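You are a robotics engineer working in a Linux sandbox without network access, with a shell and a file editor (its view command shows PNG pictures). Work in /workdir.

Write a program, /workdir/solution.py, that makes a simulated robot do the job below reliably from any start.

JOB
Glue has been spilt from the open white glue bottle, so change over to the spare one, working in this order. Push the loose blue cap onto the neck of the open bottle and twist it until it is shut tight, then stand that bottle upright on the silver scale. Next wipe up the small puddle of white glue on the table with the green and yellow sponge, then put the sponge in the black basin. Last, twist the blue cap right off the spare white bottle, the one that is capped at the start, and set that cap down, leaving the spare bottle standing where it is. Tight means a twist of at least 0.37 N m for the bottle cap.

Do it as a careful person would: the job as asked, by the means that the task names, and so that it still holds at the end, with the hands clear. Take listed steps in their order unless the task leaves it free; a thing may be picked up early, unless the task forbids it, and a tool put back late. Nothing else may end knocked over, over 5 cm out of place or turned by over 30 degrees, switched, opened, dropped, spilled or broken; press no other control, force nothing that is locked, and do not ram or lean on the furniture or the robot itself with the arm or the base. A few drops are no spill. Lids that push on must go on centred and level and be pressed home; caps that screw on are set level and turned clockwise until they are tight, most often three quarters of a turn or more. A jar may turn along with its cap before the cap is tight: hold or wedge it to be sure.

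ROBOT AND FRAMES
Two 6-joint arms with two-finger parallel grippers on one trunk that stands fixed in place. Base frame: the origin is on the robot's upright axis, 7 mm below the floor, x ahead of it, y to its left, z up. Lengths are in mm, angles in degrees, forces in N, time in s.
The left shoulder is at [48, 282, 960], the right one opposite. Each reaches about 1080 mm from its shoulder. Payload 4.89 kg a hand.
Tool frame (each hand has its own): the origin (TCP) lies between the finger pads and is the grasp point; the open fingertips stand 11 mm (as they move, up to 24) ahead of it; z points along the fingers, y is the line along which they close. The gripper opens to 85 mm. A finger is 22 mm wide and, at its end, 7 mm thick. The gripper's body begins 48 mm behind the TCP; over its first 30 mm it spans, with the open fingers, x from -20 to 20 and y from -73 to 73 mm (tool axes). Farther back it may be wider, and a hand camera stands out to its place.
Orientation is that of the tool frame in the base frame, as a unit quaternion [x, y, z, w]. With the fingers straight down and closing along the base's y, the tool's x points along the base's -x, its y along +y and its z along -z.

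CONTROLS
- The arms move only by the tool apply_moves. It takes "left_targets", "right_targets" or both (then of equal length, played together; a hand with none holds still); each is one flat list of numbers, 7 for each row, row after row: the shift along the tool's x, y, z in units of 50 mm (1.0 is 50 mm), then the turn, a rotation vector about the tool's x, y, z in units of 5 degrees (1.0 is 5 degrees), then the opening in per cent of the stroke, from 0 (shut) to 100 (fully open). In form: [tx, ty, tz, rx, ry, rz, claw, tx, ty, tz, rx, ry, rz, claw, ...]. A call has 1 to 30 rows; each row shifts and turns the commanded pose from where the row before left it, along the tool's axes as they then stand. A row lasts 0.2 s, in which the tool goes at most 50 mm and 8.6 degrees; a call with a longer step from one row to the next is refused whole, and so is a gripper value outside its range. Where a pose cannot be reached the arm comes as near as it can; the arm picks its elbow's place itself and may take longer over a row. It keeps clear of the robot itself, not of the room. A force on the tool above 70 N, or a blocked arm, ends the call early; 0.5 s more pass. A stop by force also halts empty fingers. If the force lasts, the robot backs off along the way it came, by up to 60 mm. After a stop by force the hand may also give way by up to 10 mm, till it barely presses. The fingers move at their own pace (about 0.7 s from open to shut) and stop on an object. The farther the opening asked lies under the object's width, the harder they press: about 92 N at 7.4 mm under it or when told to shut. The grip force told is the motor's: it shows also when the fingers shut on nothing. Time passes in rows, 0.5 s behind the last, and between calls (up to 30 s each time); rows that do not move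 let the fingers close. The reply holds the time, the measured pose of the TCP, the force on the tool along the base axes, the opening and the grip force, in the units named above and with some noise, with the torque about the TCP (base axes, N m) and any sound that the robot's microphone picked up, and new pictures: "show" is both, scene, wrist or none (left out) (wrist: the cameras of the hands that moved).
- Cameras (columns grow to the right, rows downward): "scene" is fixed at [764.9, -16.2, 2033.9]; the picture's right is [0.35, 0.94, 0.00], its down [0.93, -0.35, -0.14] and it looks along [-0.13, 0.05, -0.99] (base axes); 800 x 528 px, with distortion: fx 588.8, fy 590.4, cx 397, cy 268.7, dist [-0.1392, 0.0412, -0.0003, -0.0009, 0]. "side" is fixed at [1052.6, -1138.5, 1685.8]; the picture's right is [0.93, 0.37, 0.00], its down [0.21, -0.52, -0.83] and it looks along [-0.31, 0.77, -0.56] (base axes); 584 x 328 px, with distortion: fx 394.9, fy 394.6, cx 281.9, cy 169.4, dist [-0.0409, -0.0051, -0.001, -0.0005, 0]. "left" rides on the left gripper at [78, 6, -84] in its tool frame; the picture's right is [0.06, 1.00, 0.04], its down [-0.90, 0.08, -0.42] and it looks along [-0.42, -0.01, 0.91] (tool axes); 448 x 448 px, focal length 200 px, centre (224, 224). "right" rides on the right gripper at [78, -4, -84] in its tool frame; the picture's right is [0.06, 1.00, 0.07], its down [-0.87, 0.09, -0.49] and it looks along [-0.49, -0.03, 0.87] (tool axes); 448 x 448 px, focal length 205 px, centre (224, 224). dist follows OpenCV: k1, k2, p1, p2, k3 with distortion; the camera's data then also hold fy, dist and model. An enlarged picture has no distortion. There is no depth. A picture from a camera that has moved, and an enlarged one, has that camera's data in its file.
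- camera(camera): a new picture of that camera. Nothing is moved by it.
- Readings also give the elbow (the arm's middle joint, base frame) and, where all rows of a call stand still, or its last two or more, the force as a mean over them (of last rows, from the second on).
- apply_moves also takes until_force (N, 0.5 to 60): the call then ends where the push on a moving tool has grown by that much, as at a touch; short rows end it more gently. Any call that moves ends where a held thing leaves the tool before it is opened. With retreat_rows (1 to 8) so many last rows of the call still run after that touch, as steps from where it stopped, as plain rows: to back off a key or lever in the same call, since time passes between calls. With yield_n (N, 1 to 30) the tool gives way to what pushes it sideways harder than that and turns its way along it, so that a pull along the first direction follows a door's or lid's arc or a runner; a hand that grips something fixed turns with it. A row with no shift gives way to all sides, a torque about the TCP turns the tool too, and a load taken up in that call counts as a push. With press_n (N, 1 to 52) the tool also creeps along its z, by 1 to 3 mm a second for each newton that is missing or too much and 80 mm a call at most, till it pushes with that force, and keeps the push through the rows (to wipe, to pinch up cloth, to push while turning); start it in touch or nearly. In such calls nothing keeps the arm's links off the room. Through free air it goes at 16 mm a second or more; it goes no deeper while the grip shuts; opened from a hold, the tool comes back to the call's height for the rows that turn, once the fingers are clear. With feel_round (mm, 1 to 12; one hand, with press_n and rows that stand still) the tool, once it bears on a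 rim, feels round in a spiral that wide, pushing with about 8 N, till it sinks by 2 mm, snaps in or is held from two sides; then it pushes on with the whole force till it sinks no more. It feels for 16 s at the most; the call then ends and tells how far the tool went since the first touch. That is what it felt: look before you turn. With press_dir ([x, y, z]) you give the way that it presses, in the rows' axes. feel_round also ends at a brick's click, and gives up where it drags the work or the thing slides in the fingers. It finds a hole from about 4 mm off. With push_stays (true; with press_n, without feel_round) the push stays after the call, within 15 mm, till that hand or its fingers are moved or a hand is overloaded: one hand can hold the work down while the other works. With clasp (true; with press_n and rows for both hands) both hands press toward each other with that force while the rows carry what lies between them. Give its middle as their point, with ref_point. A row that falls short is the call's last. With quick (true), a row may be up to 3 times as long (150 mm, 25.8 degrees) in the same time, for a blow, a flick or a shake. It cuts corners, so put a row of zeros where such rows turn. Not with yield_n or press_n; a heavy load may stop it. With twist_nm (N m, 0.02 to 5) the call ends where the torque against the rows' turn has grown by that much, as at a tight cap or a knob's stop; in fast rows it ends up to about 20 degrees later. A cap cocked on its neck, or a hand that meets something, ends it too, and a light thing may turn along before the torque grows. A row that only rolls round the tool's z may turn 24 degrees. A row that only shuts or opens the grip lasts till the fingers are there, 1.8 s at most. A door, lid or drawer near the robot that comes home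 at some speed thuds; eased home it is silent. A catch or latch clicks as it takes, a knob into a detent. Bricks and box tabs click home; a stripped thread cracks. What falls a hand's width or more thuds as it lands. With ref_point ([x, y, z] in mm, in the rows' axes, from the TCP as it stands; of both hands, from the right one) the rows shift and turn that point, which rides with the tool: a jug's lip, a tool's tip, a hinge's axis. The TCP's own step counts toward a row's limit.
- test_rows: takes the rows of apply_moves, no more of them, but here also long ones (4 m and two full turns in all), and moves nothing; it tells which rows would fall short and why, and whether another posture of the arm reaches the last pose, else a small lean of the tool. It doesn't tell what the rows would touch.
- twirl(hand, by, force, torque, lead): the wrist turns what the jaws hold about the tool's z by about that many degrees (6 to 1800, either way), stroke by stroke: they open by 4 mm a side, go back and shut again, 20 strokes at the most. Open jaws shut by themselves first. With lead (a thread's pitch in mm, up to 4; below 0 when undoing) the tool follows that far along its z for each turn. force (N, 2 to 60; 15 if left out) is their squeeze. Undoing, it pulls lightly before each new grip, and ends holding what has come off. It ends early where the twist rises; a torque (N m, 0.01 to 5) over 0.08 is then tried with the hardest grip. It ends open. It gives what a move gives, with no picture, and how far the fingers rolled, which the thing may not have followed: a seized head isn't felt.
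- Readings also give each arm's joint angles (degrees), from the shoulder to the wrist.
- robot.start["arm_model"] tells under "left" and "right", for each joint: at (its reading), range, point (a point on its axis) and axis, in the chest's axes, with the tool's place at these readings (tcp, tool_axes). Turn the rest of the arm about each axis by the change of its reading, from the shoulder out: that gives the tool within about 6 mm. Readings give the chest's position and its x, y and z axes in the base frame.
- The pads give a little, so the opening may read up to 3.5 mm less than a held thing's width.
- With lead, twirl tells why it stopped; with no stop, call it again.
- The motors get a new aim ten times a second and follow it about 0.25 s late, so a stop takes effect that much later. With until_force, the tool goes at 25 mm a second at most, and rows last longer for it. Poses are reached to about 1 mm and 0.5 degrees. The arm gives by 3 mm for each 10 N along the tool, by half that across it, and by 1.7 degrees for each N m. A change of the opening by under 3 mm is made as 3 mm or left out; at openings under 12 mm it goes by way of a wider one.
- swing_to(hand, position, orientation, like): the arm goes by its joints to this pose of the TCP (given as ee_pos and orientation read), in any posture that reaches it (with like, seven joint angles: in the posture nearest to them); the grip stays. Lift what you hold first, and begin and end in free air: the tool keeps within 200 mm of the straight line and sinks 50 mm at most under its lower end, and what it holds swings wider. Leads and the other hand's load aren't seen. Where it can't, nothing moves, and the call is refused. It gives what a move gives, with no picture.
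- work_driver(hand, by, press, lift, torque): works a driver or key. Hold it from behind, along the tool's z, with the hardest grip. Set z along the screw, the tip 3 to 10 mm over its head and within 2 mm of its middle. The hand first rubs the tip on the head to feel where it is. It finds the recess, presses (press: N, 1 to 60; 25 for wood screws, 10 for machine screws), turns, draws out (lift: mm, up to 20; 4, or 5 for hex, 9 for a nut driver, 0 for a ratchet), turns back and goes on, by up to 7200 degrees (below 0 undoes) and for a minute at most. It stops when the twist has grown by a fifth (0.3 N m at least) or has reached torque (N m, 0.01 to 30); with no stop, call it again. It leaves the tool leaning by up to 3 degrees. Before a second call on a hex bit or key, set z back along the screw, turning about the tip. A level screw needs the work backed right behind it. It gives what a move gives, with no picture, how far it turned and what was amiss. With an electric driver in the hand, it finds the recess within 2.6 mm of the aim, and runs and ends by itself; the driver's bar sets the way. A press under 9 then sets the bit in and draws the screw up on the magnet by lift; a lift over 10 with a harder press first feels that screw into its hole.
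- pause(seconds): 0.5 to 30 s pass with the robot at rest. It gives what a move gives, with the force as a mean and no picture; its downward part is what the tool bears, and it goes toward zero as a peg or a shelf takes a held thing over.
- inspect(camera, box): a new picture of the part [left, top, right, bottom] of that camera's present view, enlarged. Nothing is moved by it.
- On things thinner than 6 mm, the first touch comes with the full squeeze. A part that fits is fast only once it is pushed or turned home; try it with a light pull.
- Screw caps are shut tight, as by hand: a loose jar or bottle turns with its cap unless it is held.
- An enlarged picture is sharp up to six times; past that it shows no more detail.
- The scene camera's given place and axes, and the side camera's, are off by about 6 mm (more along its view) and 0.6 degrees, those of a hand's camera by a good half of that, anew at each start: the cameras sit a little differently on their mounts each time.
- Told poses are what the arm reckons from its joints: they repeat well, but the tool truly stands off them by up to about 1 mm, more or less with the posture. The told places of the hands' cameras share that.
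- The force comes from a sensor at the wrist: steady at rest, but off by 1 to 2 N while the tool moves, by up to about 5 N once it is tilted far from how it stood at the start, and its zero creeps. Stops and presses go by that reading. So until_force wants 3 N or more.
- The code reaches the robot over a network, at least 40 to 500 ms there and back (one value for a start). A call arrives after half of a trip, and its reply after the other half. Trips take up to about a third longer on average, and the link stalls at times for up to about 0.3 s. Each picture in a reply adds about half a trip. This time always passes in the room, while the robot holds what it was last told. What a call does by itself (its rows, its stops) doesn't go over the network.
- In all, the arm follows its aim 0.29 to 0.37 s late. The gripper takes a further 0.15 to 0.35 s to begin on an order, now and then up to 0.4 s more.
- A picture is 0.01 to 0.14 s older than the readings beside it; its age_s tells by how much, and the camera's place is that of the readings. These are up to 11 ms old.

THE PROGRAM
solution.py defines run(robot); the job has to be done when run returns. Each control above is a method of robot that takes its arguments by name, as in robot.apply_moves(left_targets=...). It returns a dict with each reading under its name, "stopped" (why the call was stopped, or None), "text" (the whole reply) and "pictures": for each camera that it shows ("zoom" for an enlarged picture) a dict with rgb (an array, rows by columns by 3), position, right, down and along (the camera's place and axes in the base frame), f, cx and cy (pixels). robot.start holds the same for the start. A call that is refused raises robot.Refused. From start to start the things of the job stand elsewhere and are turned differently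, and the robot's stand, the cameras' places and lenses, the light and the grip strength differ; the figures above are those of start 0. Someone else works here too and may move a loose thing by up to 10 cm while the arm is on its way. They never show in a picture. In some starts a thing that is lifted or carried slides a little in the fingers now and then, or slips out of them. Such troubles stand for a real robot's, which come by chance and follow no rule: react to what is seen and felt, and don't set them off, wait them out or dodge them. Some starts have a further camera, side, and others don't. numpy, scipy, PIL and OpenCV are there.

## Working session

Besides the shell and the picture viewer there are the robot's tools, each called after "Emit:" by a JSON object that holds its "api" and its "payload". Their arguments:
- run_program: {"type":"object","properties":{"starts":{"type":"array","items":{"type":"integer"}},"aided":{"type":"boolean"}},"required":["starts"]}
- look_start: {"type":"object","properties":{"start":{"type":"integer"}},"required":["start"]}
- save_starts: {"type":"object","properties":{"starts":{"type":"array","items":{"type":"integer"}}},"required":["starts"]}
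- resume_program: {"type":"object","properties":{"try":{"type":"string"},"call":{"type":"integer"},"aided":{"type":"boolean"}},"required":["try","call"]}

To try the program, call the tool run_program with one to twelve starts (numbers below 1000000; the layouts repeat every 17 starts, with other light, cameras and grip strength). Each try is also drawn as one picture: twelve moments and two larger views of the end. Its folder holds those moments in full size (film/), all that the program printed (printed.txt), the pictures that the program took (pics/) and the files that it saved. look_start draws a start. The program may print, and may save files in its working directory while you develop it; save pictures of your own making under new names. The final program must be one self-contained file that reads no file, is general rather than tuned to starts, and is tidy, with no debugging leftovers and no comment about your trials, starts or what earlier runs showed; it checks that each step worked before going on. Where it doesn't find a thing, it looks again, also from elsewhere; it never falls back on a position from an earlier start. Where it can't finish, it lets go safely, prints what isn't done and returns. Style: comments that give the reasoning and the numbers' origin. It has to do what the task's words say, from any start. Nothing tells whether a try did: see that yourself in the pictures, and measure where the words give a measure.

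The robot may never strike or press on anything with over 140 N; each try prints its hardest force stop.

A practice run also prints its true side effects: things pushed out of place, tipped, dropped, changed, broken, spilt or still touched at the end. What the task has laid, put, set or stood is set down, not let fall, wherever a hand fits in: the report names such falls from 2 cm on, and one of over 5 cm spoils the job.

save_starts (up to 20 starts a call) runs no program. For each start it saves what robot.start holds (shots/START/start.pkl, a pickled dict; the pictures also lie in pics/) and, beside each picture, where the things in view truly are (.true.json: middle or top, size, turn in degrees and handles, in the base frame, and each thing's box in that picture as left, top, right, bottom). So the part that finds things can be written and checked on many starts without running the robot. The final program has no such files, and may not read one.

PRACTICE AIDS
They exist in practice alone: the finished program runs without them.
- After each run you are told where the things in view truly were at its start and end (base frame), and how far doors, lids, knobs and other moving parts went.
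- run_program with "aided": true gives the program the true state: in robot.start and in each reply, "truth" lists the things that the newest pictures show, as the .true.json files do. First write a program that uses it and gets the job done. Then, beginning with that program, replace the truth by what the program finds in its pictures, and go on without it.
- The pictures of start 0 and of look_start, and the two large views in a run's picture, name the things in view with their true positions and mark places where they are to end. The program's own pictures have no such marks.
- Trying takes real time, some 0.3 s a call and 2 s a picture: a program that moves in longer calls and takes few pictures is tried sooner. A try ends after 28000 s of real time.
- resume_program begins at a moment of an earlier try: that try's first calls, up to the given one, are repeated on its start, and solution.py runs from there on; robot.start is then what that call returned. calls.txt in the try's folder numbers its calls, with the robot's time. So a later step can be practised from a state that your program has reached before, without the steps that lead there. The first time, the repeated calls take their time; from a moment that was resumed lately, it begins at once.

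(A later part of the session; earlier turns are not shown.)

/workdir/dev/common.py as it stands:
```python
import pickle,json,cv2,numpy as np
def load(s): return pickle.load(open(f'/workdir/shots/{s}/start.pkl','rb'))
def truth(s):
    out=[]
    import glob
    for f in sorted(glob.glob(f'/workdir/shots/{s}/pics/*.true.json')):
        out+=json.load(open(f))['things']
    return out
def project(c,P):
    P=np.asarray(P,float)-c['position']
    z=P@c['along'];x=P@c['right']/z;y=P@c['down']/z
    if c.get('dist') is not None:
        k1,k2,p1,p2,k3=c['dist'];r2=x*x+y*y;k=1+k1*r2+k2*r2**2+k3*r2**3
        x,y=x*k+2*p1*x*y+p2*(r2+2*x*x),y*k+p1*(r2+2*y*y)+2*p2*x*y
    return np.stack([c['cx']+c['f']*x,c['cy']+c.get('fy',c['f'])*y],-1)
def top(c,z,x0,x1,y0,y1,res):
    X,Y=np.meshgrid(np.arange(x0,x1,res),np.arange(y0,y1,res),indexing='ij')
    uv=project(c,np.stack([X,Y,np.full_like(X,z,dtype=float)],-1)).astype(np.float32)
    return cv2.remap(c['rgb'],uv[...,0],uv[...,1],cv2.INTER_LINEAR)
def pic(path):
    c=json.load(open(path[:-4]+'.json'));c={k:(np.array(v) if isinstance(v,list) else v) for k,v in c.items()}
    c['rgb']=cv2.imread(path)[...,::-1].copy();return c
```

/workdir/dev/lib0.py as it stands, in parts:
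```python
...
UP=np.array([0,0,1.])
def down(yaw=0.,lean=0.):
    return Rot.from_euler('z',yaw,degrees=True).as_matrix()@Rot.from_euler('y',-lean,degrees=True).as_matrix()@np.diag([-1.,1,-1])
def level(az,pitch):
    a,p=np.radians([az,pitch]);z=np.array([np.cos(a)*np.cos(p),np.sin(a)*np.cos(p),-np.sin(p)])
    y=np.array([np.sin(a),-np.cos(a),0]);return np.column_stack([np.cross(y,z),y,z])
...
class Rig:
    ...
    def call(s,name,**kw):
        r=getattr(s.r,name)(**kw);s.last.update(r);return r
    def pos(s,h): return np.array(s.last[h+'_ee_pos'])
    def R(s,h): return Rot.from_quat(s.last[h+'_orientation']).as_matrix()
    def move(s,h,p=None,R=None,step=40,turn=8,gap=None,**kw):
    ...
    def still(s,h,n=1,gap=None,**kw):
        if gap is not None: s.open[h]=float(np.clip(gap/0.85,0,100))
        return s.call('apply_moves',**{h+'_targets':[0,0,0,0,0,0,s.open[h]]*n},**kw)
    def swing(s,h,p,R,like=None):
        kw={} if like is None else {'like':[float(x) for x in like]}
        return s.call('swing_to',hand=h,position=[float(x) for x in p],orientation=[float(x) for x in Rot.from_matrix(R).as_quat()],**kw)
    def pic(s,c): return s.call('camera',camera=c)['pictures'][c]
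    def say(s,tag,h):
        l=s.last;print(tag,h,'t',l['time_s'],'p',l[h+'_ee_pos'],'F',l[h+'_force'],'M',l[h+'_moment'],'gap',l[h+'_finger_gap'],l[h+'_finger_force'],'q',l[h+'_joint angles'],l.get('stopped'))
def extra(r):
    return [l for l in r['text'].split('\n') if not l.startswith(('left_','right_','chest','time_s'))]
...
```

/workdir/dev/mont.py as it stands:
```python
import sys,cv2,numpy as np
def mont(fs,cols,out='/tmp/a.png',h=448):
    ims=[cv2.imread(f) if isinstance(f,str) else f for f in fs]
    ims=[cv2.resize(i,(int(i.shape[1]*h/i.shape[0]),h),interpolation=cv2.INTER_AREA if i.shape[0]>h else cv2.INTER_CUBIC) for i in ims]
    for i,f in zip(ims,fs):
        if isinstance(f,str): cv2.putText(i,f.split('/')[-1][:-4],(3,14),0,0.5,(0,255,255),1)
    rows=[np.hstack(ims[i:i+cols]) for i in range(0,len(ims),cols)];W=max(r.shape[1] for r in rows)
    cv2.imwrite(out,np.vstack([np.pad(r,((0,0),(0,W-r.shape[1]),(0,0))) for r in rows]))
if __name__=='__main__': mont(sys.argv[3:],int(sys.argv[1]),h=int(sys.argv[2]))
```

View /tmp/a.png

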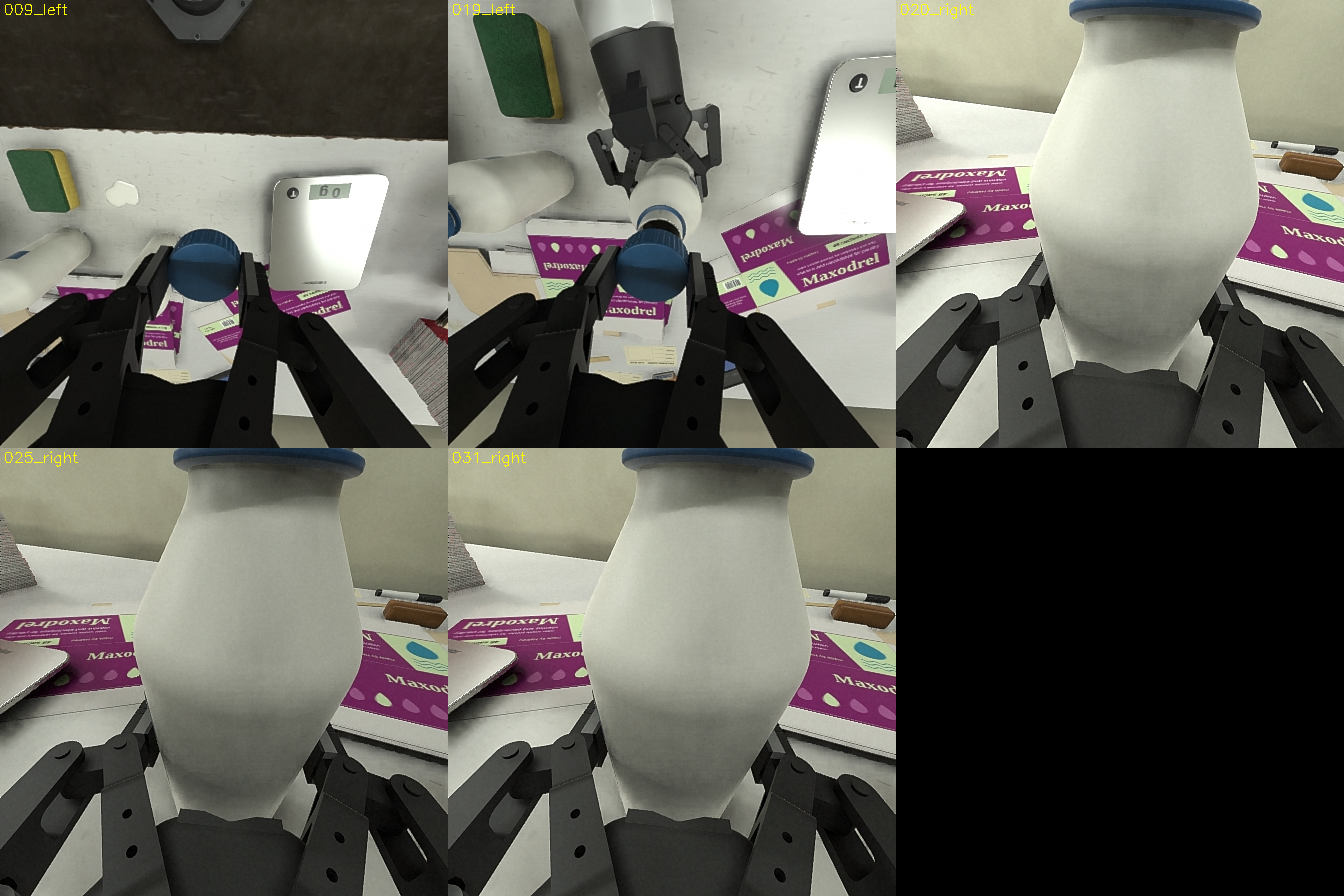

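```bash
cd /workdir/dev; cat lib0.py > ../solution.py; cat >> ../solution.py <<'E'
def run(robot):
    g=Rig(robot);L='left';Rr='right';g.open[Rr]=70/.85
    def tr(tag):
        r=robot.camera(camera='side');print(tag,[(x['name'][:8],x['centre'],x['yaw'],x['tilt']) for x in r['truth'] if x['name'] in('glue bottle','bottle cap') and x['centre'][1]>0])
    g.still(L,1,gap=0);g.say('hard',L);tr('hard')
    for dx,dy in((2,0),(0,0),(2,2.5),(5,0)):
        g.move(L,[795+dx,79+dy,1043],down())
        r=g.still(L,3,press_n=12,feel_round=4);g.say(f'feel {dx} {dy}',L);print(extra(r)[1:]);tr('  ')
        p=g.pos(L);p[2]=1045;r=g.move(L,p,step=3,until_force=15);g.say('out',L);tr('  ')
E
```

```text
(no output)
```

Emit:
{"api": "resume_program", "payload": {"try": "003_start0", "call": 18, "aided": true}}

```text
start 0: the program ran to its end; ended at 87 s after 22 calls; force stops 0; side effects: glue bottle is still touched; glue bottle/cap is still touched; sponge was laid on the spill, not wiped over it; picture: runs/004_start0/film.png
truly, at the start (base frame, mm): glue bottle middle [795.0, 79.0, 918.0], turned 118.0 degrees; kitchen scale pan top [757.0, 370.0, 842.0], turned -83.0 degrees; sponge middle [667.0, -118.0, 839.0]; black basin top [729.0, -420.0, 826.0], turned -79.0 degrees; glue bottle middle [800.0, -118.0, 918.0], turned 16.0 degrees; kitchen scale tare button middle [654.0, 298.0, 843.0], slid to -0.0 (shut 0.0, open 2.0); bottle cap middle [643.0, 183.0, 831.0], turned -142.0 degrees
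truly, at the end (base frame, mm): glue bottle middle [795.0, 80.0, 918.0], turned 120.0 degrees; kitchen scale pan top [757.0, 370.0, 842.0], turned -83.0 degrees; sponge middle [667.0, -118.0, 839.0]; black basin top [729.0, -420.0, 826.0], turned -79.0 degrees; glue bottle middle [800.0, -118.0, 918.0], turned 16.0 degrees; bottle cap middle [796.0, 80.0, 1029.0], turned -142.0 degrees; tuck flap middle [889.0, -50.0, 834.0], turned to 0.0 degrees (shut 0.0, open 90.0); tuck flap middle [893.0, -53.0, 836.0], turned to 0.0 degrees (shut 0.0, open 90.0); bottle cap middle [800.0, -118.0, 1008.0], turned 16.0 degrees; tuck flap middle [805.0, 271.0, 823.0], turned to 0.0 degrees (shut 0.0, open 90.0); lid panel middle [953.0, -47.0, 834.0], turned to 0.2 degrees (shut 0.0, open -90.0); outer dust flap middle [973.0, 171.0, 824.0], turned to 0.0 degrees (shut 0.0, open 90.0); lid panel middle [957.0, -50.0, 836.0], turned to 0.1 degrees (shut 0.0, open -90.0); lid panel middle [961.0, -51.0, 833.0], turned to 0.1 degrees (shut 0.0, open -90.0); lid panel middle [858.0, 306.0, 823.0], turned to 0.3 degrees (shut 0.0, open -90.0); kitchen scale tare button middle [654.0, 298.0, 843.0], slid to -0.0 (shut 0.0, open 2.0)
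truly, parts that move: kitchen scale tare button slides from 0 (shut) to 2 (open) mm: -0 at the start, -0 to -0 on the way, -0 at the end; tuck flap turns from 0 (shut) to 90 (open) degrees: 0 at the start, 0 to 0 on the way, 0 at the end; lid panel turns from 0 (shut) to -90 (open) degrees: 0.3 at the start, 0.3 to 0.3 on the way, 0.3 at the end; outer dust flap turns from 0 (shut) to 90 (open) degrees: 0 at the start, 0 to 0 on the way, 0 at the end; tuck flap turns from 0 (shut) to 90 (open) degrees: 0 at the start, 0 to 0 on the way, 0 at the end; tuck flap turns from 0 (shut) to 90 (open) degrees: 0 at the start, 0 to 0 on the way, 0 at the end; front panel turns from 180 (shut) to 90 (open) degrees: 180 at the start, 180 to 180 on the way, 180 at the end; lid panel turns from 0 (shut) to -90 (open) degrees: 0.2 at the start, 0.2 to 0.2 on the way, 0.2 at the end
t', [796.0, 79.0, 918.0], 120.0, 0), ('bottle c', [796.0, 80.0, 1025.0], -142.0, 1)]
feel 0 0 left t 57.2 p [795.2, 80.7, 1027.9] F [0.2, 0.2, 0.6] M [-0.05, -0.08, 0.01] gap 42.4 88.6 q [15.0, 45.8, 0.0, 42.2, 88.4, 89.2, 15.0] stopped in row 3 (left hand): it sank and bears again, or is held from two sides; the commanded pose is now the measured one
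['the left tool went since the first touch: [0.4, 1.9, -10.1]', 'stopped in row 3 (left hand): it sank and bears again, or is held from two sides; the commanded pose is now the measured one']
   [('glue bot', [795.0, 80.0, 918.0], 120.0, 0), ('bottle c', [795.0, 80.0, 1012.0], -142.0, 0)]
out left t 59.2 p [795.6, 80.7, 1044.4] F [-0.6, 0.0, -0.9] M [0.01, -0.08, 0.0] gap 42.4 87.9 q [15.0, 46.1, 0.0, 39.4, 85.8, 89.0, 15.0] None
   [('glue bot', [795.0, 80.0, 918.0], 120.0, 0), ('bottle c', [795.0, 80.0, 1028.0], -142.0, 1)]
feel 2 2.5 left t 66.2 p [794.6, 80.1, 1027.9] F [0.1, 0.5, 1.3] M [-0.03, -0.05, 0.0] gap 42.4 88.0 q [15.2, 45.8, 0.0, 42.2, 88.3, 89.6, 15.2] stopped in row 3 (left hand): it sank and bears again, or is held from two sides; the commanded pose is now the measured one
['the left tool went since the first touch: [-2.6, -0.9, -10.2]', 'stopped in row 3 (left hand): it sank and bears again, or is held from two sides; the commanded pose is now the measured one']
   [('glue bot', [794.0, 80.0, 918.0], 120.0, 0), ('bottle c', [794.0, 80.0, 1011.0], -142.0, 0)]
out left t 68.1 p [794.6, 80.1, 1044.3] F [-0.8, 0.2, -0.4] M [-0.03, -0.09, -0.01] gap 42.4 88.0 q [15.2, 46.1, 0.0, 39.4, 85.7, 89.6, 15.2] None
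   [('glue bot', [795.0, 80.0, 918.0], 120.0, 0), ('bottle c', [794.0, 80.0, 1028.0], -142.0, 0)]
feel 5 0 left t 84.8 p [796.4, 80.5, 1027.7] F [-0.9, 0.3, 0.4] M [-0.02, -0.06, -0.01] gap 42.4 88.3 q [15.1, 46.2, 0.0, 41.5, 87.9, 89.5, 14.6] stopped in row 3 (left hand): it sank and bears again, or is held from two sides; the commanded pose is now the measured one
['the left tool went since the first touch: [-3.4, 1.4, -10.2]', 'stopped in row 3 (left hand): it sank and bears again, or is held from two sides; the commanded pose is now the measured one']
   [('glue bot', [795.0, 80.0, 918.0], 120.0, 0), ('bottle c', [796.0, 80.0, 1012.0], -142.0, 0)]
out left t 86.9 p [796.3, 80.4, 1045.1] F [-0.6, 0.9, -0.1] M [-0.11, -0.08, -0.01] gap 42.4 87.8 q [15.1, 46.5, 0.0, 38.5, 85.1, 89.5, 14.5] None
   [('glue bot', [795.0, 80.0, 918.0], 120.0, 0), ('bottle c', [796.0, 80.0, 1029.0], -142.0, 0)]
```

```bash
cd /workdir/dev; head -6 ../runs/004_start0/printed.txt | cut -c1-330; cat lib0.py > ../solution.py; cat >> ../solution.py <<'E'
def run(robot):
    g=Rig(robot);L='left';Rr='right';g.open[Rr]=70/.85
    def tr(tag):
        r=robot.camera(camera='side');print(tag,[(x['centre'],x['yaw'],x['tilt']) for x in r['truth'] if x['name'] in('glue bottle','bottle cap') and x['centre'][1]>0])
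    g.still(L,1,gap=0);g.still(Rr,1,gap=66);g.say('hold',Rr)
    g.move(L,[795,79,1043],down(150));g.say('pre',L)
    r=g.still(L,3,press_n=12,feel_round=4);print(extra(r)[1:2]);tr('  ')
    for i in range(10):
        r=g.call('apply_moves',left_targets=[0,0,0,0,0,8/5,0]*4,press_n=8,twist_nm=0.5);l=g.last
        print(i,l['time_s'],l['left_ee_pos'],l['left_force'],l['left_moment'][2],l['right_moment'][2],l['left_joint angles'][6],extra(r)[1:])
        if i%3==0 or r['stopped']: tr(' ')
        if r['stopped']:break
    r=g.call('twirl',hand=L,by=720,force=20,torque=0.55,lead=3);g.say('twirl',L);g.say('',Rr);print(extra(r));tr('twirled')
    g.pic(L)
    print('.'*1500)
E
```

```text
hard left t 27.8 p [794.7, 78.8, 1043.0] F [-1.4, -0.2, -0.6] M [0.02, -0.19, 0.0] gap 42.4 88.3 q [15.4, 46.5, 0.0, 38.7, 85.2, 90.0, 15.4] None
hard [('glue bot', [796.0, 79.0, 918.0], 118.0, 0), ('bottle c', [794.0, 79.0, 1027.0], -142.0, 0)]
feel 2 0 left t 47.1 p [796.4, 79.2, 1027.7] F [-1.4, -0.5, 7.0] M [-0.33, 0.16, -0.02] gap 42.4 87.8 q [15.2, 46.3, 0.0, 41.5, 88.1, 89.7, 15.3] None
['the left tool went since the first touch: [-0.6, 0.1, -0.1]']
   [('glue bot', [796.0, 79.0, 918.0], 120.0, 0), ('bottle c', [796.0, 79.0, 1011.0], -142.0, 0)]
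out left t 49.0 p [796.4, 79.6, 1040.9] F [-1.5, 0.3, -1.1] M [-0.04, -0.21, 0.0] gap 42.4 87.8 q [15.3, 46.6, 0.0, 39.0, 85.7, 90.1, 15.4] None
```

Emit:
{"api": "resume_program", "payload": {"try": "003_start0", "call": 18, "aided": true}}

```text
start 0: the program ran to its end; ended at 79 s after 21 calls; force stops 0; side effects: glue bottle is still touched; sponge was laid on the spill, not wiped over it; picture: runs/005_start0/film.png
truly, at the start (base frame, mm): glue bottle middle [795.0, 79.0, 918.0], turned 118.0 degrees; kitchen scale pan top [757.0, 370.0, 842.0], turned -83.0 degrees; sponge middle [667.0, -118.0, 839.0]; black basin top [729.0, -420.0, 826.0], turned -79.0 degrees; glue bottle middle [800.0, -118.0, 918.0], turned 16.0 degrees; kitchen scale tare button middle [654.0, 298.0, 843.0], slid to -0.0 (shut 0.0, open 2.0); bottle cap middle [643.0, 183.0, 831.0], turned -142.0 degrees
truly, at the end (base frame, mm): glue bottle middle [795.0, 78.0, 918.0], turned 118.0 degrees; sponge middle [667.0, -118.0, 839.0]; black basin top [729.0, -420.0, 826.0], turned -79.0 degrees; glue bottle middle [800.0, -118.0, 918.0], turned 16.0 degrees; bottle cap middle [795.0, 78.0, 1008.0], turned 98.0 degrees; tuck flap middle [889.0, -50.0, 834.0], turned to 0.0 degrees (shut 0.0, open 90.0); tuck flap middle [893.0, -53.0, 836.0], turned to 0.0 degrees (shut 0.0, open 90.0); bottle cap middle [800.0, -118.0, 1008.0], turned 16.0 degrees; tuck flap middle [805.0, 271.0, 823.0], turned to 0.0 degrees (shut 0.0, open 90.0); lid panel middle [953.0, -47.0, 834.0], turned to 0.2 degrees (shut 0.0, open -90.0); outer dust flap middle [973.0, 171.0, 824.0], turned to 0.0 degrees (shut 0.0, open 90.0); lid panel middle [957.0, -50.0, 836.0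], turned to 0.1 degrees (shut 0.0, open -90.0); lid panel middle [961.0, -51.0, 833.0], turned to 0.1 degrees (shut 0.0, open -90.0); lid panel middle [858.0, 306.0, 823.0], turned to 0.3 degrees (shut 0.0, open -90.0); kitchen scale tare button middle [654.0, 298.0, 843.0], slid to -0.0 (shut 0.0, open 2.0); outer side panel middle [1038.0, 212.0, 824.0], turned to 179.9 degrees (shut 180.0, open 90.0)
truly, parts that move: kitchen scale tare button slides from 0 (shut) to 2 (open) mm: -0 at the start, -0 to -0 on the way, -0 at the end; tuck flap turns from 0 (shut) to 90 (open) degrees: 0 at the start, 0 to 0 on the way, 0 at the end; tuck flap turns from 0 (shut) to 90 (open) degrees: 0 at the start, 0 to 0 on the way, 0 at the end; tuck flap turns from 0 (shut) to 90 (open) degrees: 0 at the start, 0 to 0 on the way, 0 at the end; lid panel turns from 0 (shut) to -90 (open) degrees: 0.2 at the start, 0.2 to 0.2 on the way, 0.2 at the end; outer dust flap turns from 0 (shut) to 90 (open) degrees: 0 at the start, 0 to 0 on the way, 0 at the end; lid panel turns from 0 (shut) to -90 (open) degrees: 0.1 at the start, 0.1 to 0.1 on the way, 0.1 at the end; lid panel turns from 0 (shut) to -90 (open) degrees: 0.1 at the start, 0.1 to 0.1 on the way, 0.1 at the end
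78.8, 1025.0] [2.4, -0.5, 5.7] 0.01 0.2 -58.7 []
  [([795.0, 79.0, 918.0], 119.0, 0), ([794.0, 79.0, 1009.0], 144.0, 0)]
7 64.3 [795.1, 78.5, 1024.6] [0.7, -1.1, 7.7] 0.06 0.19 -90.6 []
8 65.6 [795.1, 78.1, 1024.6] [0.7, 0.4, 0.7] -0.08 0.26 -106.0 ['stopped in row 4 (left hand): the torque grew by the amount asked; the commanded pose is now the measured one']
  [([795.0, 77.0, 918.0], 118.0, 0), ([795.0, 78.0, 1008.0], 100.0, 0)]
twirl left t 78.8 p [795.2, 78.2, 1024.8] F [-0.4, -0.1, -0.1] M [0.01, -0.04, 0.0] gap 61.9 0.0 q [15.4, 45.6, 0.0, 43.1, 89.7, 89.8, -110.9] the twist at the wrist rose to the torque asked for
 right t 78.8 p [794.7, 77.6, 897.1] F [-1.2, -0.5, -1.0] M [0.35, 0.05, 0.16] gap 70.8 54.2 q [29.7, 51.0, 0.0, 68.1, 19.0, -105.6, 2.6] the twist at the wrist rose to the torque asked for
['fingers rolled: 1.0', 'strokes: 2', 'stopped: the twist at the wrist rose to the torque asked for']
twirled [([795.0, 78.0, 918.0], 118.0, 0), ([795.0, 78.0, 1008.0], 98.0, 0)]
.........................................................................................................................................................................................................................................................................................................................................................................................................................................................................................................................................................................................................................................................................................................................................................................................................................................................................................................................................................................................................................................................................................................................................................................................................................................................................................................................................................................................................................................................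...................................................................................................
```

```bash
cd /workdir; grep -v '^\.\.\.' runs/005_start0/printed.txt | cut -c1-330
```

```text
hold right t 29.1 p [795.0, 78.7, 897.2] F [-2.6, -2.1, -1.0] M [0.23, -0.11, 0.21] gap 70.8 56.7 q [29.3, 50.8, 0.0, 68.4, 19.2, -104.2, 2.5] None
pre left t 33.6 p [794.7, 79.1, 1042.9] F [-0.2, 0.3, 0.1] M [-0.02, -0.01, 0.0] gap 42.4 88.3 q [15.3, 46.5, 0.0, 38.7, 85.2, 89.9, 165.3] None
['the left tool went since the first touch: [-0.5, 0.0, 0.1]']
   [([795.0, 79.0, 918.0], 119.0, 0), ([795.0, 79.0, 1011.0], 8.0, 0)]
0 53.5 [794.6, 79.2, 1027.5] [1.3, 0.3, 8.6] 0.0 0.22 133.5 []
  [([795.0, 79.0, 918.0], 119.0, 0), ([795.0, 79.0, 1011.0], -24.0, 0)]
1 55.0 [794.6, 78.8, 1027.1] [2.2, 0.5, 6.1] 0.0 0.23 101.5 []
2 56.5 [794.6, 79.2, 1026.8] [3.5, -0.2, 8.0] 0.02 0.25 69.4 []
3 58.0 [794.7, 78.9, 1026.3] [2.9, 0.1, 6.7] 0.01 0.21 37.5 []
  [([795.0, 79.0, 918.0], 119.0, 0), ([794.0, 79.0, 1010.0], -120.0, 0)]
4 59.6 [794.7, 79.0, 1025.9] [3.2, -0.7, 6.6] 0.01 0.21 5.6 []
5 61.1 [794.7, 79.0, 1025.4] [2.6, -1.5, 6.8] 0.0 0.17 -26.7 []
6 62.7 [794.8, 78.8, 1025.0] [2.4, -0.5, 5.7] 0.01 0.2 -58.7 []
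  [([795.0, 79.0, 918.0], 119.0, 0), ([794.0, 79.0, 1009.0], 144.0, 0)]
7 64.3 [795.1, 78.5, 1024.6] [0.7, -1.1, 7.7] 0.06 0.19 -90.6 []
8 65.6 [795.1, 78.1, 1024.6] [0.7, 0.4, 0.7] -0.08 0.26 -106.0 ['stopped in row 4 (left hand): the torque grew by the amount asked; the commanded pose is now the measured one']
  [([795.0, 77.0, 918.0], 118.0, 0), ([795.0, 78.0, 1008.0], 100.0, 0)]
twirl left t 78.8 p [795.2, 78.2, 1024.8] F [-0.4, -0.1, -0.1] M [0.01, -0.04, 0.0] gap 61.9 0.0 q [15.4, 45.6, 0.0, 43.1, 89.7, 89.8, -110.9] the twist at the wrist rose to the torque asked for
 right t 78.8 p [794.7, 77.6, 897.1] F [-1.2, -0.5, -1.0] M [0.35, 0.05, 0.16] gap 70.8 54.2 q [29.7, 51.0, 0.0, 68.1, 19.0, -105.6, 2.6] the twist at the wrist rose to the torque asked for
['fingers rolled: 1.0', 'strokes: 2', 'stopped: the twist at the wrist rose to the torque asked for']
twirled [([795.0, 78.0, 918.0], 118.0, 0), ([795.0, 78.0, 1008.0], 98.0, 0)]
```

```bash
cd /workdir/dev; tail -3 ../runs/005_start0/calls.txt; cat >> common.py <<'E'
def ray(c,uv):
    K=np.array([[c['f'],0,c['cx']],[0,c.get('fy',c['f']),c['cy']],[0,0,1.]])
    n=cv2.undistortPoints(np.array(uv,float).reshape(-1,1,2),K,np.array(c.get('dist',np.zeros(5)),float)).reshape(-1,2)
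    return n[:,:1]*c['right']+n[:,1:]*c['down']+c['along']
def onplane(c,uv,z):
    d=ray(c,uv);return c['position']+d*((z-c['position'][2])/d[:,2:])
E
python3 -c "
from common import *
print(onplane(pic('../runs/002_start0/pics/007_left.png'),[[177,100],[157,100],[197,100],[177,83],[177,117]],823))"
cat lib0.py > ../solution.py; cat >> ../solution.py <<'E'
def run(robot):
    g=Rig(robot);L='left';Rr='right';g.open[Rr]=66/.85
    def tr(tag,n=('glue bottle','bottle cap')):
        r=robot.camera(camera='side');print(tag,[(x['centre'],x.get('yaw'),x.get('tilt'),x.get('top_z')) for x in r['truth'] if x['name'] in n])
    z0=822
    g.still(L,1,gap=0);g.still(Rr,1,gap=85);R=g.R(Rr);g.move(Rr,g.pos(Rr)-R[:,2]*120)
    p=g.pos(L);g.move(L,p+UP*35,step=15);g.say('lift',L);tr('lift')
    g.move(L,[757,370,p[2]+35],down(),step=20);g.say('over',L);tr('over');g.pic(L)
    r=g.move(L,[757,370,p[2]+10],down(),step=2,until_force=6);g.say('down',L);tr('down')
    g.still(L,1,gap=70);g.move(L,g.pos(L)+UP*60);g.pic(L);g.move(L,[500,300,1150])
    g.move(Rr,[560,-150,1150],level(30,10));g.swing(Rr,[520,-150,1150],down(),[10,0,0,80,80,90,10]);g.say('sw',Rr)
    g.move(Rr,[667,-118,z0+120],down(3));g.pic(Rr)
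    g.move(Rr,[667,-118,z0+33],down(3));g.still(Rr,1,gap=56);g.say('g56',Rr);tr('sp',['sponge']);g.still(Rr,1,gap=48);g.say('g48',Rr);tr('sp',['sponge']);g.pic(Rr)
    g.move(Rr,[667,-118,z0+50],down(3));g.say('up',Rr);tr('sp',['sponge'])
    g.move(Rr,[688,-70,z0+40],down(3))
    r=g.still(Rr,4,press_n=6);g.say('press',Rr);tr('sp',['sponge'])
    r=g.move(Rr,g.pos(Rr)+[0,140,0],step=10,press_n=6);g.say('wipe',Rr);print(extra(r));tr('sp',['sponge']);g.pic(Rr)
    g.move(Rr,g.pos(Rr)+[0,0,60]);g.pic(Rr)
    print('.'*1500)
E
```

```text
37 78.8 s twirl
38 78.9 s camera
39 79.0 s camera
[[681.37248167  -4.22573902 823.        ]
 [683.15453999 -34.38553312 823.        ]
 [679.6040814   25.70290426 823.        ]
 [660.26607003  -3.47229063 823.        ]
 [703.83137352  -5.0274677  823.        ]]
```

```bash
cd /workdir; sed -i 's/\[688,-70/[682,-75/' solution.py
```

```text
(no output)
```

Emit:
{"api": "resume_program", "payload": {"try": "005_start0", "call": 37, "aided": true}}

```text
start 0: the program ran to its end; ended at 118 s after 34 calls; force stops 0; side effects: sponge is still touched; picture: runs/006_start0/film.png
truly, at the start (base frame, mm): glue bottle middle [795.0, 79.0, 918.0], turned 118.0 degrees; kitchen scale pan top [757.0, 370.0, 842.0], turned -83.0 degrees; sponge middle [667.0, -118.0, 839.0]; black basin top [729.0, -420.0, 826.0], turned -79.0 degrees; glue bottle middle [800.0, -118.0, 918.0], turned 16.0 degrees; kitchen scale tare button middle [654.0, 298.0, 843.0], slid to -0.0 (shut 0.0, open 2.0); bottle cap middle [643.0, 183.0, 831.0], turned -142.0 degrees
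truly, at the end (base frame, mm): glue bottle middle [758.0, 369.0, 938.0], turned -115.0 degrees; kitchen scale pan top [757.0, 370.0, 842.0], turned -83.0 degrees; sponge middle [682.0, 64.0, 891.0]; black basin top [729.0, -420.0, 826.0], turned -79.0 degrees; glue bottle middle [800.0, -118.0, 918.0], turned 16.0 degrees; bottle cap middle [800.0, -118.0, 1008.0], turned 16.0 degrees; kitchen scale tare button middle [654.0, 298.0, 843.0], slid to -0.0 (shut 0.0, open 2.0); tuck flap middle [889.0, -50.0, 834.0], turned to 0.0 degrees (shut 0.0, open 90.0); tuck flap middle [893.0, -53.0, 836.0], turned to 0.0 degrees (shut 0.0, open 90.0); tuck flap middle [805.0, 271.0, 823.0], turned to -0.0 degrees (shut 0.0, open 90.0); bottle cap middle [757.0, 369.0, 1028.0], turned -136.0 degrees; lid panel middle [953.0, -47.0, 834.0], turned to 0.2 degrees (shut 0.0, open -90.0); lid panel middle [957.0, -50.0, 836.0], turned to 0.1 degrees (shut 0.0, open -90.0); lid panel middle [858.0, 306.0, 823.0], turned to 0.3 degrees (shut 0.0, open -90.0); lid panel middle [961.0, -51.0, 833.0], turned to 0.1 degrees (shut 0.0, open -90.0); kitchen scale middle [738.0, 368.0, 832.0], turned -83.0 degrees
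truly, parts that move: kitchen scale tare button slides from 0 (shut) to 2 (open) mm: -0 at the start, -0 to -0 on the way, -0 at the end; tuck flap turns from 0 (shut) to 90 (open) degrees: 0 at the start, 0 to 0 on the way, 0 at the end; tuck flap turns from 0 (shut) to 90 (open) degrees: 0 at the start, 0 to 0 on the way, 0 at the end; tuck flap turns from 0 (shut) to 90 (open) degrees: 0 at the start, 0 to 0 on the way, -0 at the end; lid panel turns from 0 (shut) to -90 (open) degrees: 0.2 at the start, 0.2 to 0.2 on the way, 0.2 at the end; outer dust flap turns from 0 (shut) to 90 (open) degrees: 0 at the start, 0 to 0 on the way, -0 at the end; lid panel turns from 0 (shut) to -90 (open) degrees: 0.1 at the start, 0.1 to 0.1 on the way, 0.1 at the end; lid panel turns from 0 (shut) to -90 (open) degrees: 0.1 at the start, 0.1 to 0.1 on the way, 0.1 at the end
.4, 0.6, 3.7] M [-0.08, 0.01, 0.01] gap 56.7 5.2 q [15.2, 33.7, 0.0, 89.6, 123.7, 90.3, 12.2] None
sp [([668.0, -118.0, 839.0], None, None, 856.0)]
g48 right t 109.7 p [667.7, -117.4, 858.2] F [-0.3, 0.3, 5.4] M [-0.06, 0.04, 0.01] gap 47.7 7.9 q [15.1, 33.8, 0.0, 89.2, 123.2, 90.0, 12.1] None
sp [([668.0, -118.0, 839.0], None, None, 856.0)]
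up right t 110.7 p [666.4, -118.3, 869.0] F [0.2, 0.2, -0.5] M [-0.02, 0.02, -0.02] gap 47.2 5.5 q [15.0, 32.8, 0.0, 88.9, 121.8, 90.0, 12.1] None
sp [([666.0, -119.0, 845.0], None, None, 864.0)]
press right t 113.4 p [682.1, -75.2, 860.9] F [-0.3, -0.9, 3.4] M [0.02, 0.0, -0.01] gap 47.7 7.4 q [18.1, 37.4, 0.0, 82.4, 119.9, 90.0, 15.2] None
sp [([682.0, -76.0, 840.0], None, None, 857.0)]
wipe right t 117.0 p [682.0, 63.7, 857.8] F [0.5, -2.5, 5.6] M [-0.11, 0.04, -0.01] gap 47.7 7.6 q [28.1, 47.5, 0.0, 64.6, 112.2, 90.2, 25.2] None
["right joints allow a turn about the tool's z of: [150.0, -200.0]"]
sp [([682.0, 61.0, 839.0], None, None, 857.0)]
............................................................................................................................................................................................................................................................................................................................................................................................................................................................................................................................................................................................................................................................................................................................................................................................................................................................................................................................................................................................................................................................................................................................................................................................................................................................................................................................................................................................................................................................................................................................................................
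```

```bash
cd /workdir; grep -v '^\.\.\.' runs/006_start0/printed.txt | cut -c1-230;python3 dev/mont.py 3 448 $(ls runs/006_start0/pics/*.png | grep -v 000_ | grep -v side | tail -6)
```

```text
lift left t 84.9 p [795.4, 78.0, 1059.2] F [-0.4, 0.1, -5.2] M [-0.02, -0.04, -0.01] gap 42.0 88.9 q [15.4, 46.2, 0.0, 37.1, 84.1, 89.8, -110.9] None
lift [([796.0, 77.0, 952.0], 118.0, 0, None), ([800.0, -118.0, 918.0], 16.0, 0, None), ([795.0, 78.0, 1043.0], 98.0, 0, None), ([800.0, -118.0, 1008.0], 16.0, 0, None)]
over left t 88.9 p [757.1, 370.6, 1060.1] F [-0.5, -0.1, -4.7] M [0.02, -0.06, 0.0] gap 42.0 88.9 q [-7.0, 27.5, 0.0, 67.6, 94.9, 90.0, -7.2] None
over [([757.0, 370.0, 953.0], -116.0, 0, None), ([800.0, -118.0, 918.0], 16.0, 0, None), ([757.0, 371.0, 1043.0], -136.0, 1, None), ([800.0, -118.0, 1008.0], 16.0, 0, None)]
STOP stopped in row 11 (left hand): the force on the tool changed by as much as was asked; the commanded pose now lies on the row's line, as far along as the tool got
down left t 91.8 p [757.4, 370.3, 1045.2] F [-0.7, -0.2, -2.2] M [0.05, -0.08, 0.02] gap 42.0 89.0 q [-7.0, 27.6, 0.0, 69.7, 97.4, 90.0, -6.8] stopped in row 11 (left hand): the force on the tool changed by as much as was asked; t
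down [([758.0, 369.0, 938.0], -115.0, 0, None), ([800.0, -118.0, 918.0], 16.0, 0, None), ([757.0, 370.0, 1028.0], -136.0, 1, None), ([800.0, -118.0, 1008.0], 16.0, 0, None)]
sw right t 103.2 p [520.4, -149.8, 1150.0] F [-0.4, 0.6, 0.1] M [-0.08, -0.06, -0.01] gap 85.3 0.0 q [15.9, 3.3, 0.0, 85.5, 88.9, 90.0, 16.0] None
g56 right t 108.3 p [667.7, -117.7, 857.4] F [-0.4, 0.6, 3.7] M [-0.08, 0.01, 0.01] gap 56.7 5.2 q [15.2, 33.7, 0.0, 89.6, 123.7, 90.3, 12.2] None
sp [([668.0, -118.0, 839.0], None, None, 856.0)]
g48 right t 109.7 p [667.7, -117.4, 858.2] F [-0.3, 0.3, 5.4] M [-0.06, 0.04, 0.01] gap 47.7 7.9 q [15.1, 33.8, 0.0, 89.2, 123.2, 90.0, 12.1] None
sp [([668.0, -118.0, 839.0], None, None, 856.0)]
up right t 110.7 p [666.4, -118.3, 869.0] F [0.2, 0.2, -0.5] M [-0.02, 0.02, -0.02] gap 47.2 5.5 q [15.0, 32.8, 0.0, 88.9, 121.8, 90.0, 12.1] None
sp [([666.0, -119.0, 845.0], None, None, 864.0)]
press right t 113.4 p [682.1, -75.2, 860.9] F [-0.3, -0.9, 3.4] M [0.02, 0.0, -0.01] gap 47.7 7.4 q [18.1, 37.4, 0.0, 82.4, 119.9, 90.0, 15.2] None
sp [([682.0, -76.0, 840.0], None, None, 857.0)]
wipe right t 117.0 p [682.0, 63.7, 857.8] F [0.5, -2.5, 5.6] M [-0.11, 0.04, -0.01] gap 47.7 7.6 q [28.1, 47.5, 0.0, 64.6, 112.2, 90.2, 25.2] None
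["right joints allow a turn about the tool's z of: [150.0, -200.0]"]
sp [([682.0, 61.0, 839.0], None, None, 857.0)]
```

View /tmp/a.png

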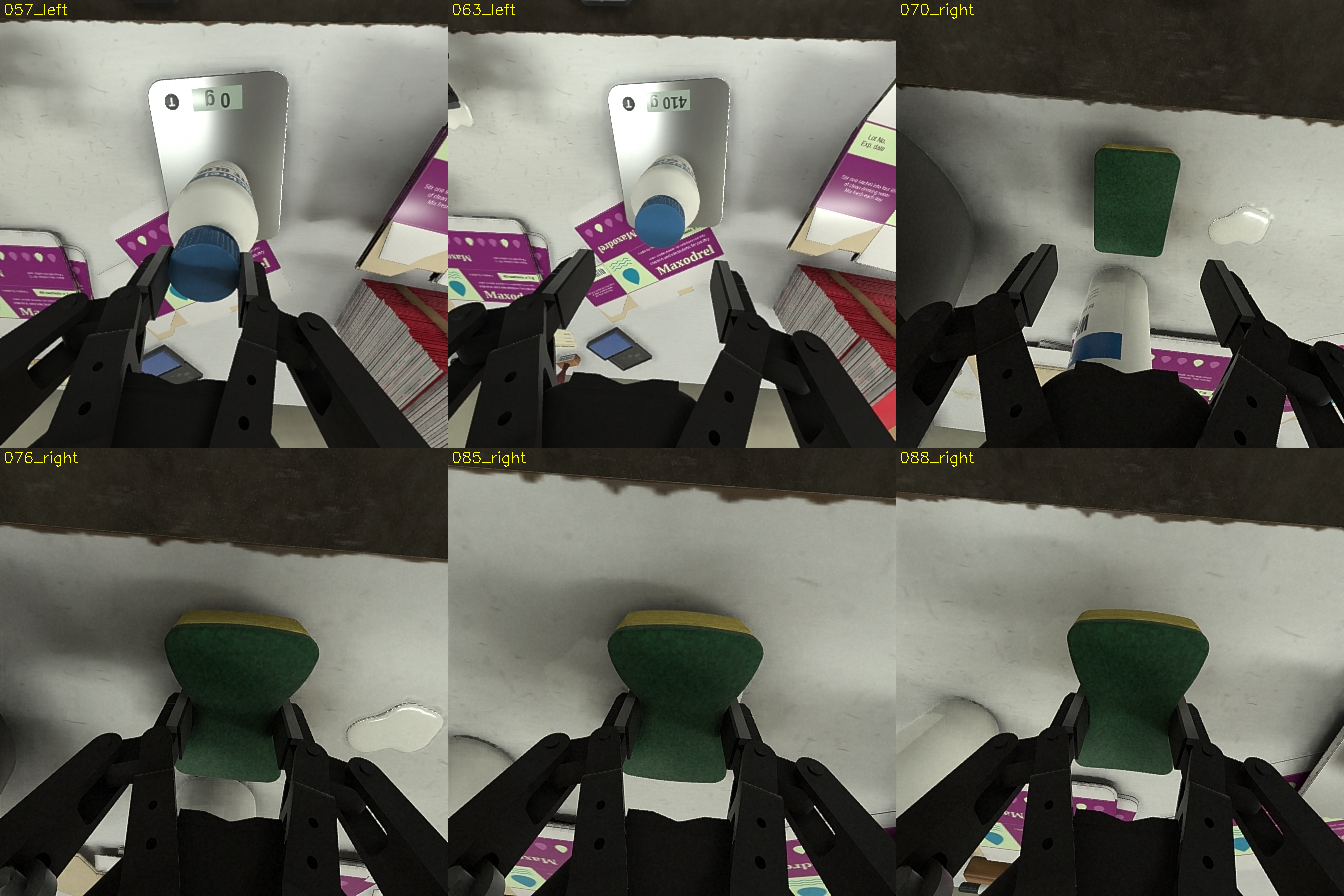

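```bash
cd /workdir/dev; tail -1 ../runs/006_start0/calls.txt
cat lib0.py > ../solution.py; cat >> ../solution.py <<'E'
def run(robot):
    g=Rig(robot);L='left';Rr='right';g.open[Rr]=48/.85;g.call('pause',seconds=0.5)
    def tr(tag,n=('glue bottle','bottle cap')):
        r=robot.camera(camera='side');print(tag,[(x['centre'],x.get('yaw'),x.get('tilt'),x.get('top_z')) for x in r['truth'] if x['name'] in n and x['centre'][1]<200])
    z0=822
    g.move(Rr,[720,20,z0+120],down());g.pic(Rr);g.pic('scene')
    g.still(Rr,1,gap=35);g.say('g35',Rr)
    g.move(Rr,[682,60,z0+40]);r=g.still(Rr,4,press_n=8);g.say('press',Rr)
    for d in(-130,130):
        r=g.move(Rr,g.pos(Rr)+[0,d,0],step=12,press_n=8);g.say('wipe',Rr);tr('sp',['sponge'])
    g.move(Rr,g.pos(Rr)+[0,0,40]);g.move(Rr,[720,20,z0+120],down());g.pic(Rr)
    g.move(Rr,[670,0,z0+260],down());g.move(Rr,[729,-420,z0+260],down());g.pic(Rr)
    g.move(Rr,[729,-420,z0+70],down());g.move(Rr,[729,-420,z0+25],down(),step=4,until_force=4);g.say('basin',Rr);tr('sp',['sponge'])
    g.still(Rr,1,gap=85);g.move(Rr,[729,-420,z0+260],down());g.pic(Rr);tr('sp',['sponge'])
    b=np.array([800,-118,z0+100.]);R=level(-25,8)
    g.still(L,1,gap=85);g.swing(L,[560,150,1150],R,[3,-8,0,111,2,-63,5])
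    g.move(L,b-R[:,2]*130+UP*100);g.move(L,b-R[:,2]*130);g.pic(L);g.move(L,b,step=15);g.still(L,1,gap=66);g.say('hold',L);tr('held')
    g.move(Rr,[800,-118,z0+260],down(-120),gap=62);g.move(Rr,[800,-118,1024],down(-120),step=10);g.still(Rr,1,gap=0);g.say('cap',Rr);g.pic(L)
    for i,a in enumerate([2,2,2,4,10,60,80,80,20,20,10]):
        n=int(np.ceil(a/8));r=g.call('apply_moves',right_targets=[0,0,-4/360*a/n/50,0,0,-a/n/5,0]*n);l=g.last
        print(i,l['right_ee_pos'],l['right_force'],l['right_moment'][2],l['left_moment'][2],l['right_joint angles'][6],extra(r)[1:])
    tr('undone')
    g.move(Rr,g.pos(Rr)+UP*25,step=2,until_force=8);g.say('pull',Rr);tr('pulled');g.pic(L)
    print('.'*1500)
E
```

```text
71 118.3 s camera
```

Emit:
{"api": "resume_program", "payload": {"try": "006_start0", "call": 70, "aided": true}}

```text
start 0: the program ran to its end; ended at 188 s after 51 calls; force stops 0; side effects: glue bottle is still touched; glue bottle/cap is still touched; picture: runs/007_start0/film.png
truly, at the start (base frame, mm): glue bottle middle [795.0, 79.0, 918.0], turned 118.0 degrees; kitchen scale pan top [757.0, 370.0, 842.0], turned -83.0 degrees; sponge middle [667.0, -118.0, 839.0]; black basin top [729.0, -420.0, 826.0], turned -79.0 degrees; glue bottle middle [800.0, -118.0, 918.0], turned 16.0 degrees; kitchen scale tare button middle [654.0, 298.0, 843.0], slid to -0.0 (shut 0.0, open 2.0); bottle cap middle [643.0, 183.0, 831.0], turned -142.0 degrees
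truly, at the end (base frame, mm): glue bottle middle [758.0, 369.0, 938.0], turned -115.0 degrees; kitchen scale pan top [757.0, 370.0, 842.0], turned -83.0 degrees; sponge middle [729.0, -420.0, 844.0]; black basin top [729.0, -420.0, 826.0], turned -79.0 degrees; glue bottle middle [801.0, -118.0, 918.0], turned 18.0 degrees; bottle cap middle [802.0, -119.0, 1036.0], turned -53.0 degrees; tuck flap middle [893.0, -53.0, 836.0], turned to 0.0 degrees (shut 0.0, open 90.0); tuck flap middle [889.0, -50.0, 834.0], turned to 0.0 degrees (shut 0.0, open 90.0); lid panel middle [953.0, -47.0, 834.0], turned to 0.2 degrees (shut 0.0, open -90.0); lid panel middle [957.0, -50.0, 836.0], turned to 0.1 degrees (shut 0.0, open -90.0); lid panel middle [961.0, -51.0, 833.0], turned to 0.1 degrees (shut 0.0, open -90.0); carton blank middle [1055.0, -145.0, 834.0], turned -88.0 degrees; carton blank middle [1060.0, -147.0, 835.0], turned -88.0 degrees; front panel middle [1052.0, -44.0, 835.0], turned to 180.0 degrees (shut 180.0, open 0.0); glued carton middle [1022.0, -99.0, 831.0], turned -88.0 degrees; front panel middle [1056.0, -46.0, 836.0], turned to 180.1 degrees (shut 180.0, open 0.0)
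truly, parts that move: kitchen scale tare button slides from 0 (shut) to 2 (open) mm: -0 at the start, -0 to -0 on the way, -0 at the end; tuck flap turns from 0 (shut) to 90 (open) degrees: 0 at the start, 0 to 0 on the way, 0 at the end; tuck flap turns from 0 (shut) to 90 (open) degrees: 0 at the start, 0 to 0 on the way, 0 at the end; tuck flap turns from 0 (shut) to 90 (open) degrees: 0 at the start, 0 to 0 on the way, -0 at the end; lid panel turns from 0 (shut) to -90 (open) degrees: 0.2 at the start, 0.2 to 0.2 on the way, 0.2 at the end; outer dust flap turns from 0 (shut) to 90 (open) degrees: 0 at the start, 0 to 0 on the way, 0 at the end; lid panel turns from 0 (shut) to -90 (open) degrees: 0.1 at the start, 0.1 to 0.1 on the way, 0.1 at the end; lid panel turns from 0 (shut) to -90 (open) degrees: 0.1 at the start, 0.1 to 0.1 on the way, 0.1 at the end
, 3.3] -0.07 -0.09 130.6 []
1 [800.1, -118.9, 1024.3] [0.7, 0.4, 3.4] -0.06 -0.08 128.6 []
2 [800.1, -118.9, 1024.3] [0.9, 0.3, 3.4] -0.07 -0.11 126.7 []
3 [800.2, -119.0, 1024.4] [0.9, 0.1, 3.4] -0.07 -0.04 122.6 []
4 [800.2, -119.1, 1024.2] [0.6, 0.0, 3.4] -0.05 -0.12 112.5 []
5 [800.9, -118.8, 1025.4] [3.1, 0.5, 3.0] -0.02 -0.17 52.5 []
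6 [800.3, -117.6, 1026.3] [3.2, 2.7, 3.3] -0.01 -0.35 -27.4 []
7 [799.8, -117.1, 1027.1] [-0.2, 3.4, 2.9] -0.02 -0.24 -107.6 []
8 [799.8, -117.3, 1027.3] [-1.3, 3.1, 3.0] -0.02 -0.25 -127.5 []
9 [799.8, -118.0, 1027.4] [-1.3, 3.2, 2.0] 0.0 -0.23 -147.5 []
10 [800.0, -118.1, 1027.4] [-1.5, 2.6, 0.6] 0.0 -0.23 -157.5 []
undone [([801.0, -118.0, 918.0], 18.0, 0, None), ([802.0, -119.0, 1012.0], -53.0, 0, None)]
pull right t 187.2 p [799.9, -119.0, 1051.8] F [0.1, 0.5, -0.1] M [-0.06, -0.01, -0.01] gap 42.4 88.0 q [12.4, 44.2, 0.0, 41.6, 85.8, 89.7, -157.5] None
pulled [([801.0, -118.0, 918.0], 18.0, 0, None), ([802.0, -119.0, 1036.0], -53.0, 0, None)]
............................................................................................................................................................................................................................................................................................................................................................................................................................................................................................................................................................................................................................................................................................................................................................................................................................................................................................................................................................................................................................................................................................................................................................................................................................................................................................................................................................................................................................................................................................................................................................
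```

```bash
cd /workdir; grep -v '^\.\.\.' runs/007_start0/printed.txt | cut -c1-200;python3 dev/mont.py 4 448 $(ls runs/007_start0/pics/*.png | grep -v 000_ | grep -v side | grep -v scene| tail -7)
```

```text
g35 right t 122.1 p [720.5, 20.2, 941.7] F [0.2, 0.9, 0.3] M [-0.12, 0.03, -0.01] gap 34.9 9.5 q [24.0, 44.7, 0.0, 56.8, 101.3, 90.1, 23.9] None
press right t 124.9 p [682.4, 59.4, 862.1] F [1.9, -0.9, 5.7] M [-0.11, 0.0, 0.01] gap 34.9 11.8 q [27.9, 47.0, 0.0, 64.9, 111.8, 90.3, 27.8] None
wipe right t 127.8 p [682.2, -67.5, 859.4] F [-0.2, 4.8, 6.8] M [-0.04, -0.02, -0.01] gap 34.9 11.8 q [18.7, 37.9, 0.0, 81.8, 119.8, 89.8, 18.6] None
sp [([682.0, -66.0, 840.0], None, None, 858.0)]
wipe right t 130.8 p [682.3, 58.8, 858.3] F [0.0, -3.3, 7.7] M [-0.22, -0.02, -0.01] gap 34.9 12.3 q [27.9, 47.2, 0.0, 65.0, 112.0, 90.5, 27.9] None
sp [([683.0, 56.0, 839.0], None, None, 858.0)]
STOP stopped in row 8 (right hand): the force on the tool changed by as much as was asked; the commanded pose now lies on the row's line, as far along as the tool got
basin right t 141.6 p [729.7, -419.9, 871.5] F [0.0, 0.4, 2.3] M [-0.03, 0.03, -0.01] gap 34.9 9.8 q [-11.5, 31.7, 0.0, 90.4, 122.2, 90.1, -11.6] stopped in row 8 (right hand): the force on the tool c
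sp [([729.0, -420.0, 846.0], None, None, 865.0)]
sp [([729.0, -420.0, 844.0], None, None, 860.0)]
hold left t 159.2 p [800.9, -117.7, 921.8] F [-1.6, 2.4, 0.2] M [-0.01, 0.11, -0.22] gap 71.6 51.6 q [28.5, 51.0, 0.0, 65.1, 18.1, -93.5, 0.5] None
held [([801.0, -118.0, 918.0], 17.0, 0, None), ([801.0, -118.0, 1008.0], 17.0, 0, None)]
cap right t 167.5 p [800.0, -118.9, 1024.3] F [0.6, 0.3, 3.3] M [-0.07, 0.03, 0.04] gap 42.4 88.4 q [12.4, 44.1, 0.0, 45.7, 89.8, 89.9, 132.2] None
0 [800.0, -118.9, 1024.3] [0.3, 0.8, 3.3] -0.07 -0.09 130.6 []
1 [800.1, -118.9, 1024.3] [0.7, 0.4, 3.4] -0.06 -0.08 128.6 []
2 [800.1, -118.9, 1024.3] [0.9, 0.3, 3.4] -0.07 -0.11 126.7 []
3 [800.2, -119.0, 1024.4] [0.9, 0.1, 3.4] -0.07 -0.04 122.6 []
4 [800.2, -119.1, 1024.2] [0.6, 0.0, 3.4] -0.05 -0.12 112.5 []
5 [800.9, -118.8, 1025.4] [3.1, 0.5, 3.0] -0.02 -0.17 52.5 []
6 [800.3, -117.6, 1026.3] [3.2, 2.7, 3.3] -0.01 -0.35 -27.4 []
7 [799.8, -117.1, 1027.1] [-0.2, 3.4, 2.9] -0.02 -0.24 -107.6 []
8 [799.8, -117.3, 1027.3] [-1.3, 3.1, 3.0] -0.02 -0.25 -127.5 []
9 [799.8, -118.0, 1027.4] [-1.3, 3.2, 2.0] 0.0 -0.23 -147.5 []
10 [800.0, -118.1, 1027.4] [-1.5, 2.6, 0.6] 0.0 -0.23 -157.5 []
undone [([801.0, -118.0, 918.0], 18.0, 0, None), ([802.0, -119.0, 1012.0], -53.0, 0, None)]
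pull right t 187.2 p [799.9, -119.0, 1051.8] F [0.1, 0.5, -0.1] M [-0.06, -0.01, -0.01] gap 42.4 88.0 q [12.4, 44.2, 0.0, 41.6, 85.8, 89.7, -157.5] None
pulled [([801.0, -118.0, 918.0], 18.0, 0, None), ([802.0, -119.0, 1036.0], -53.0, 0, None)]
```

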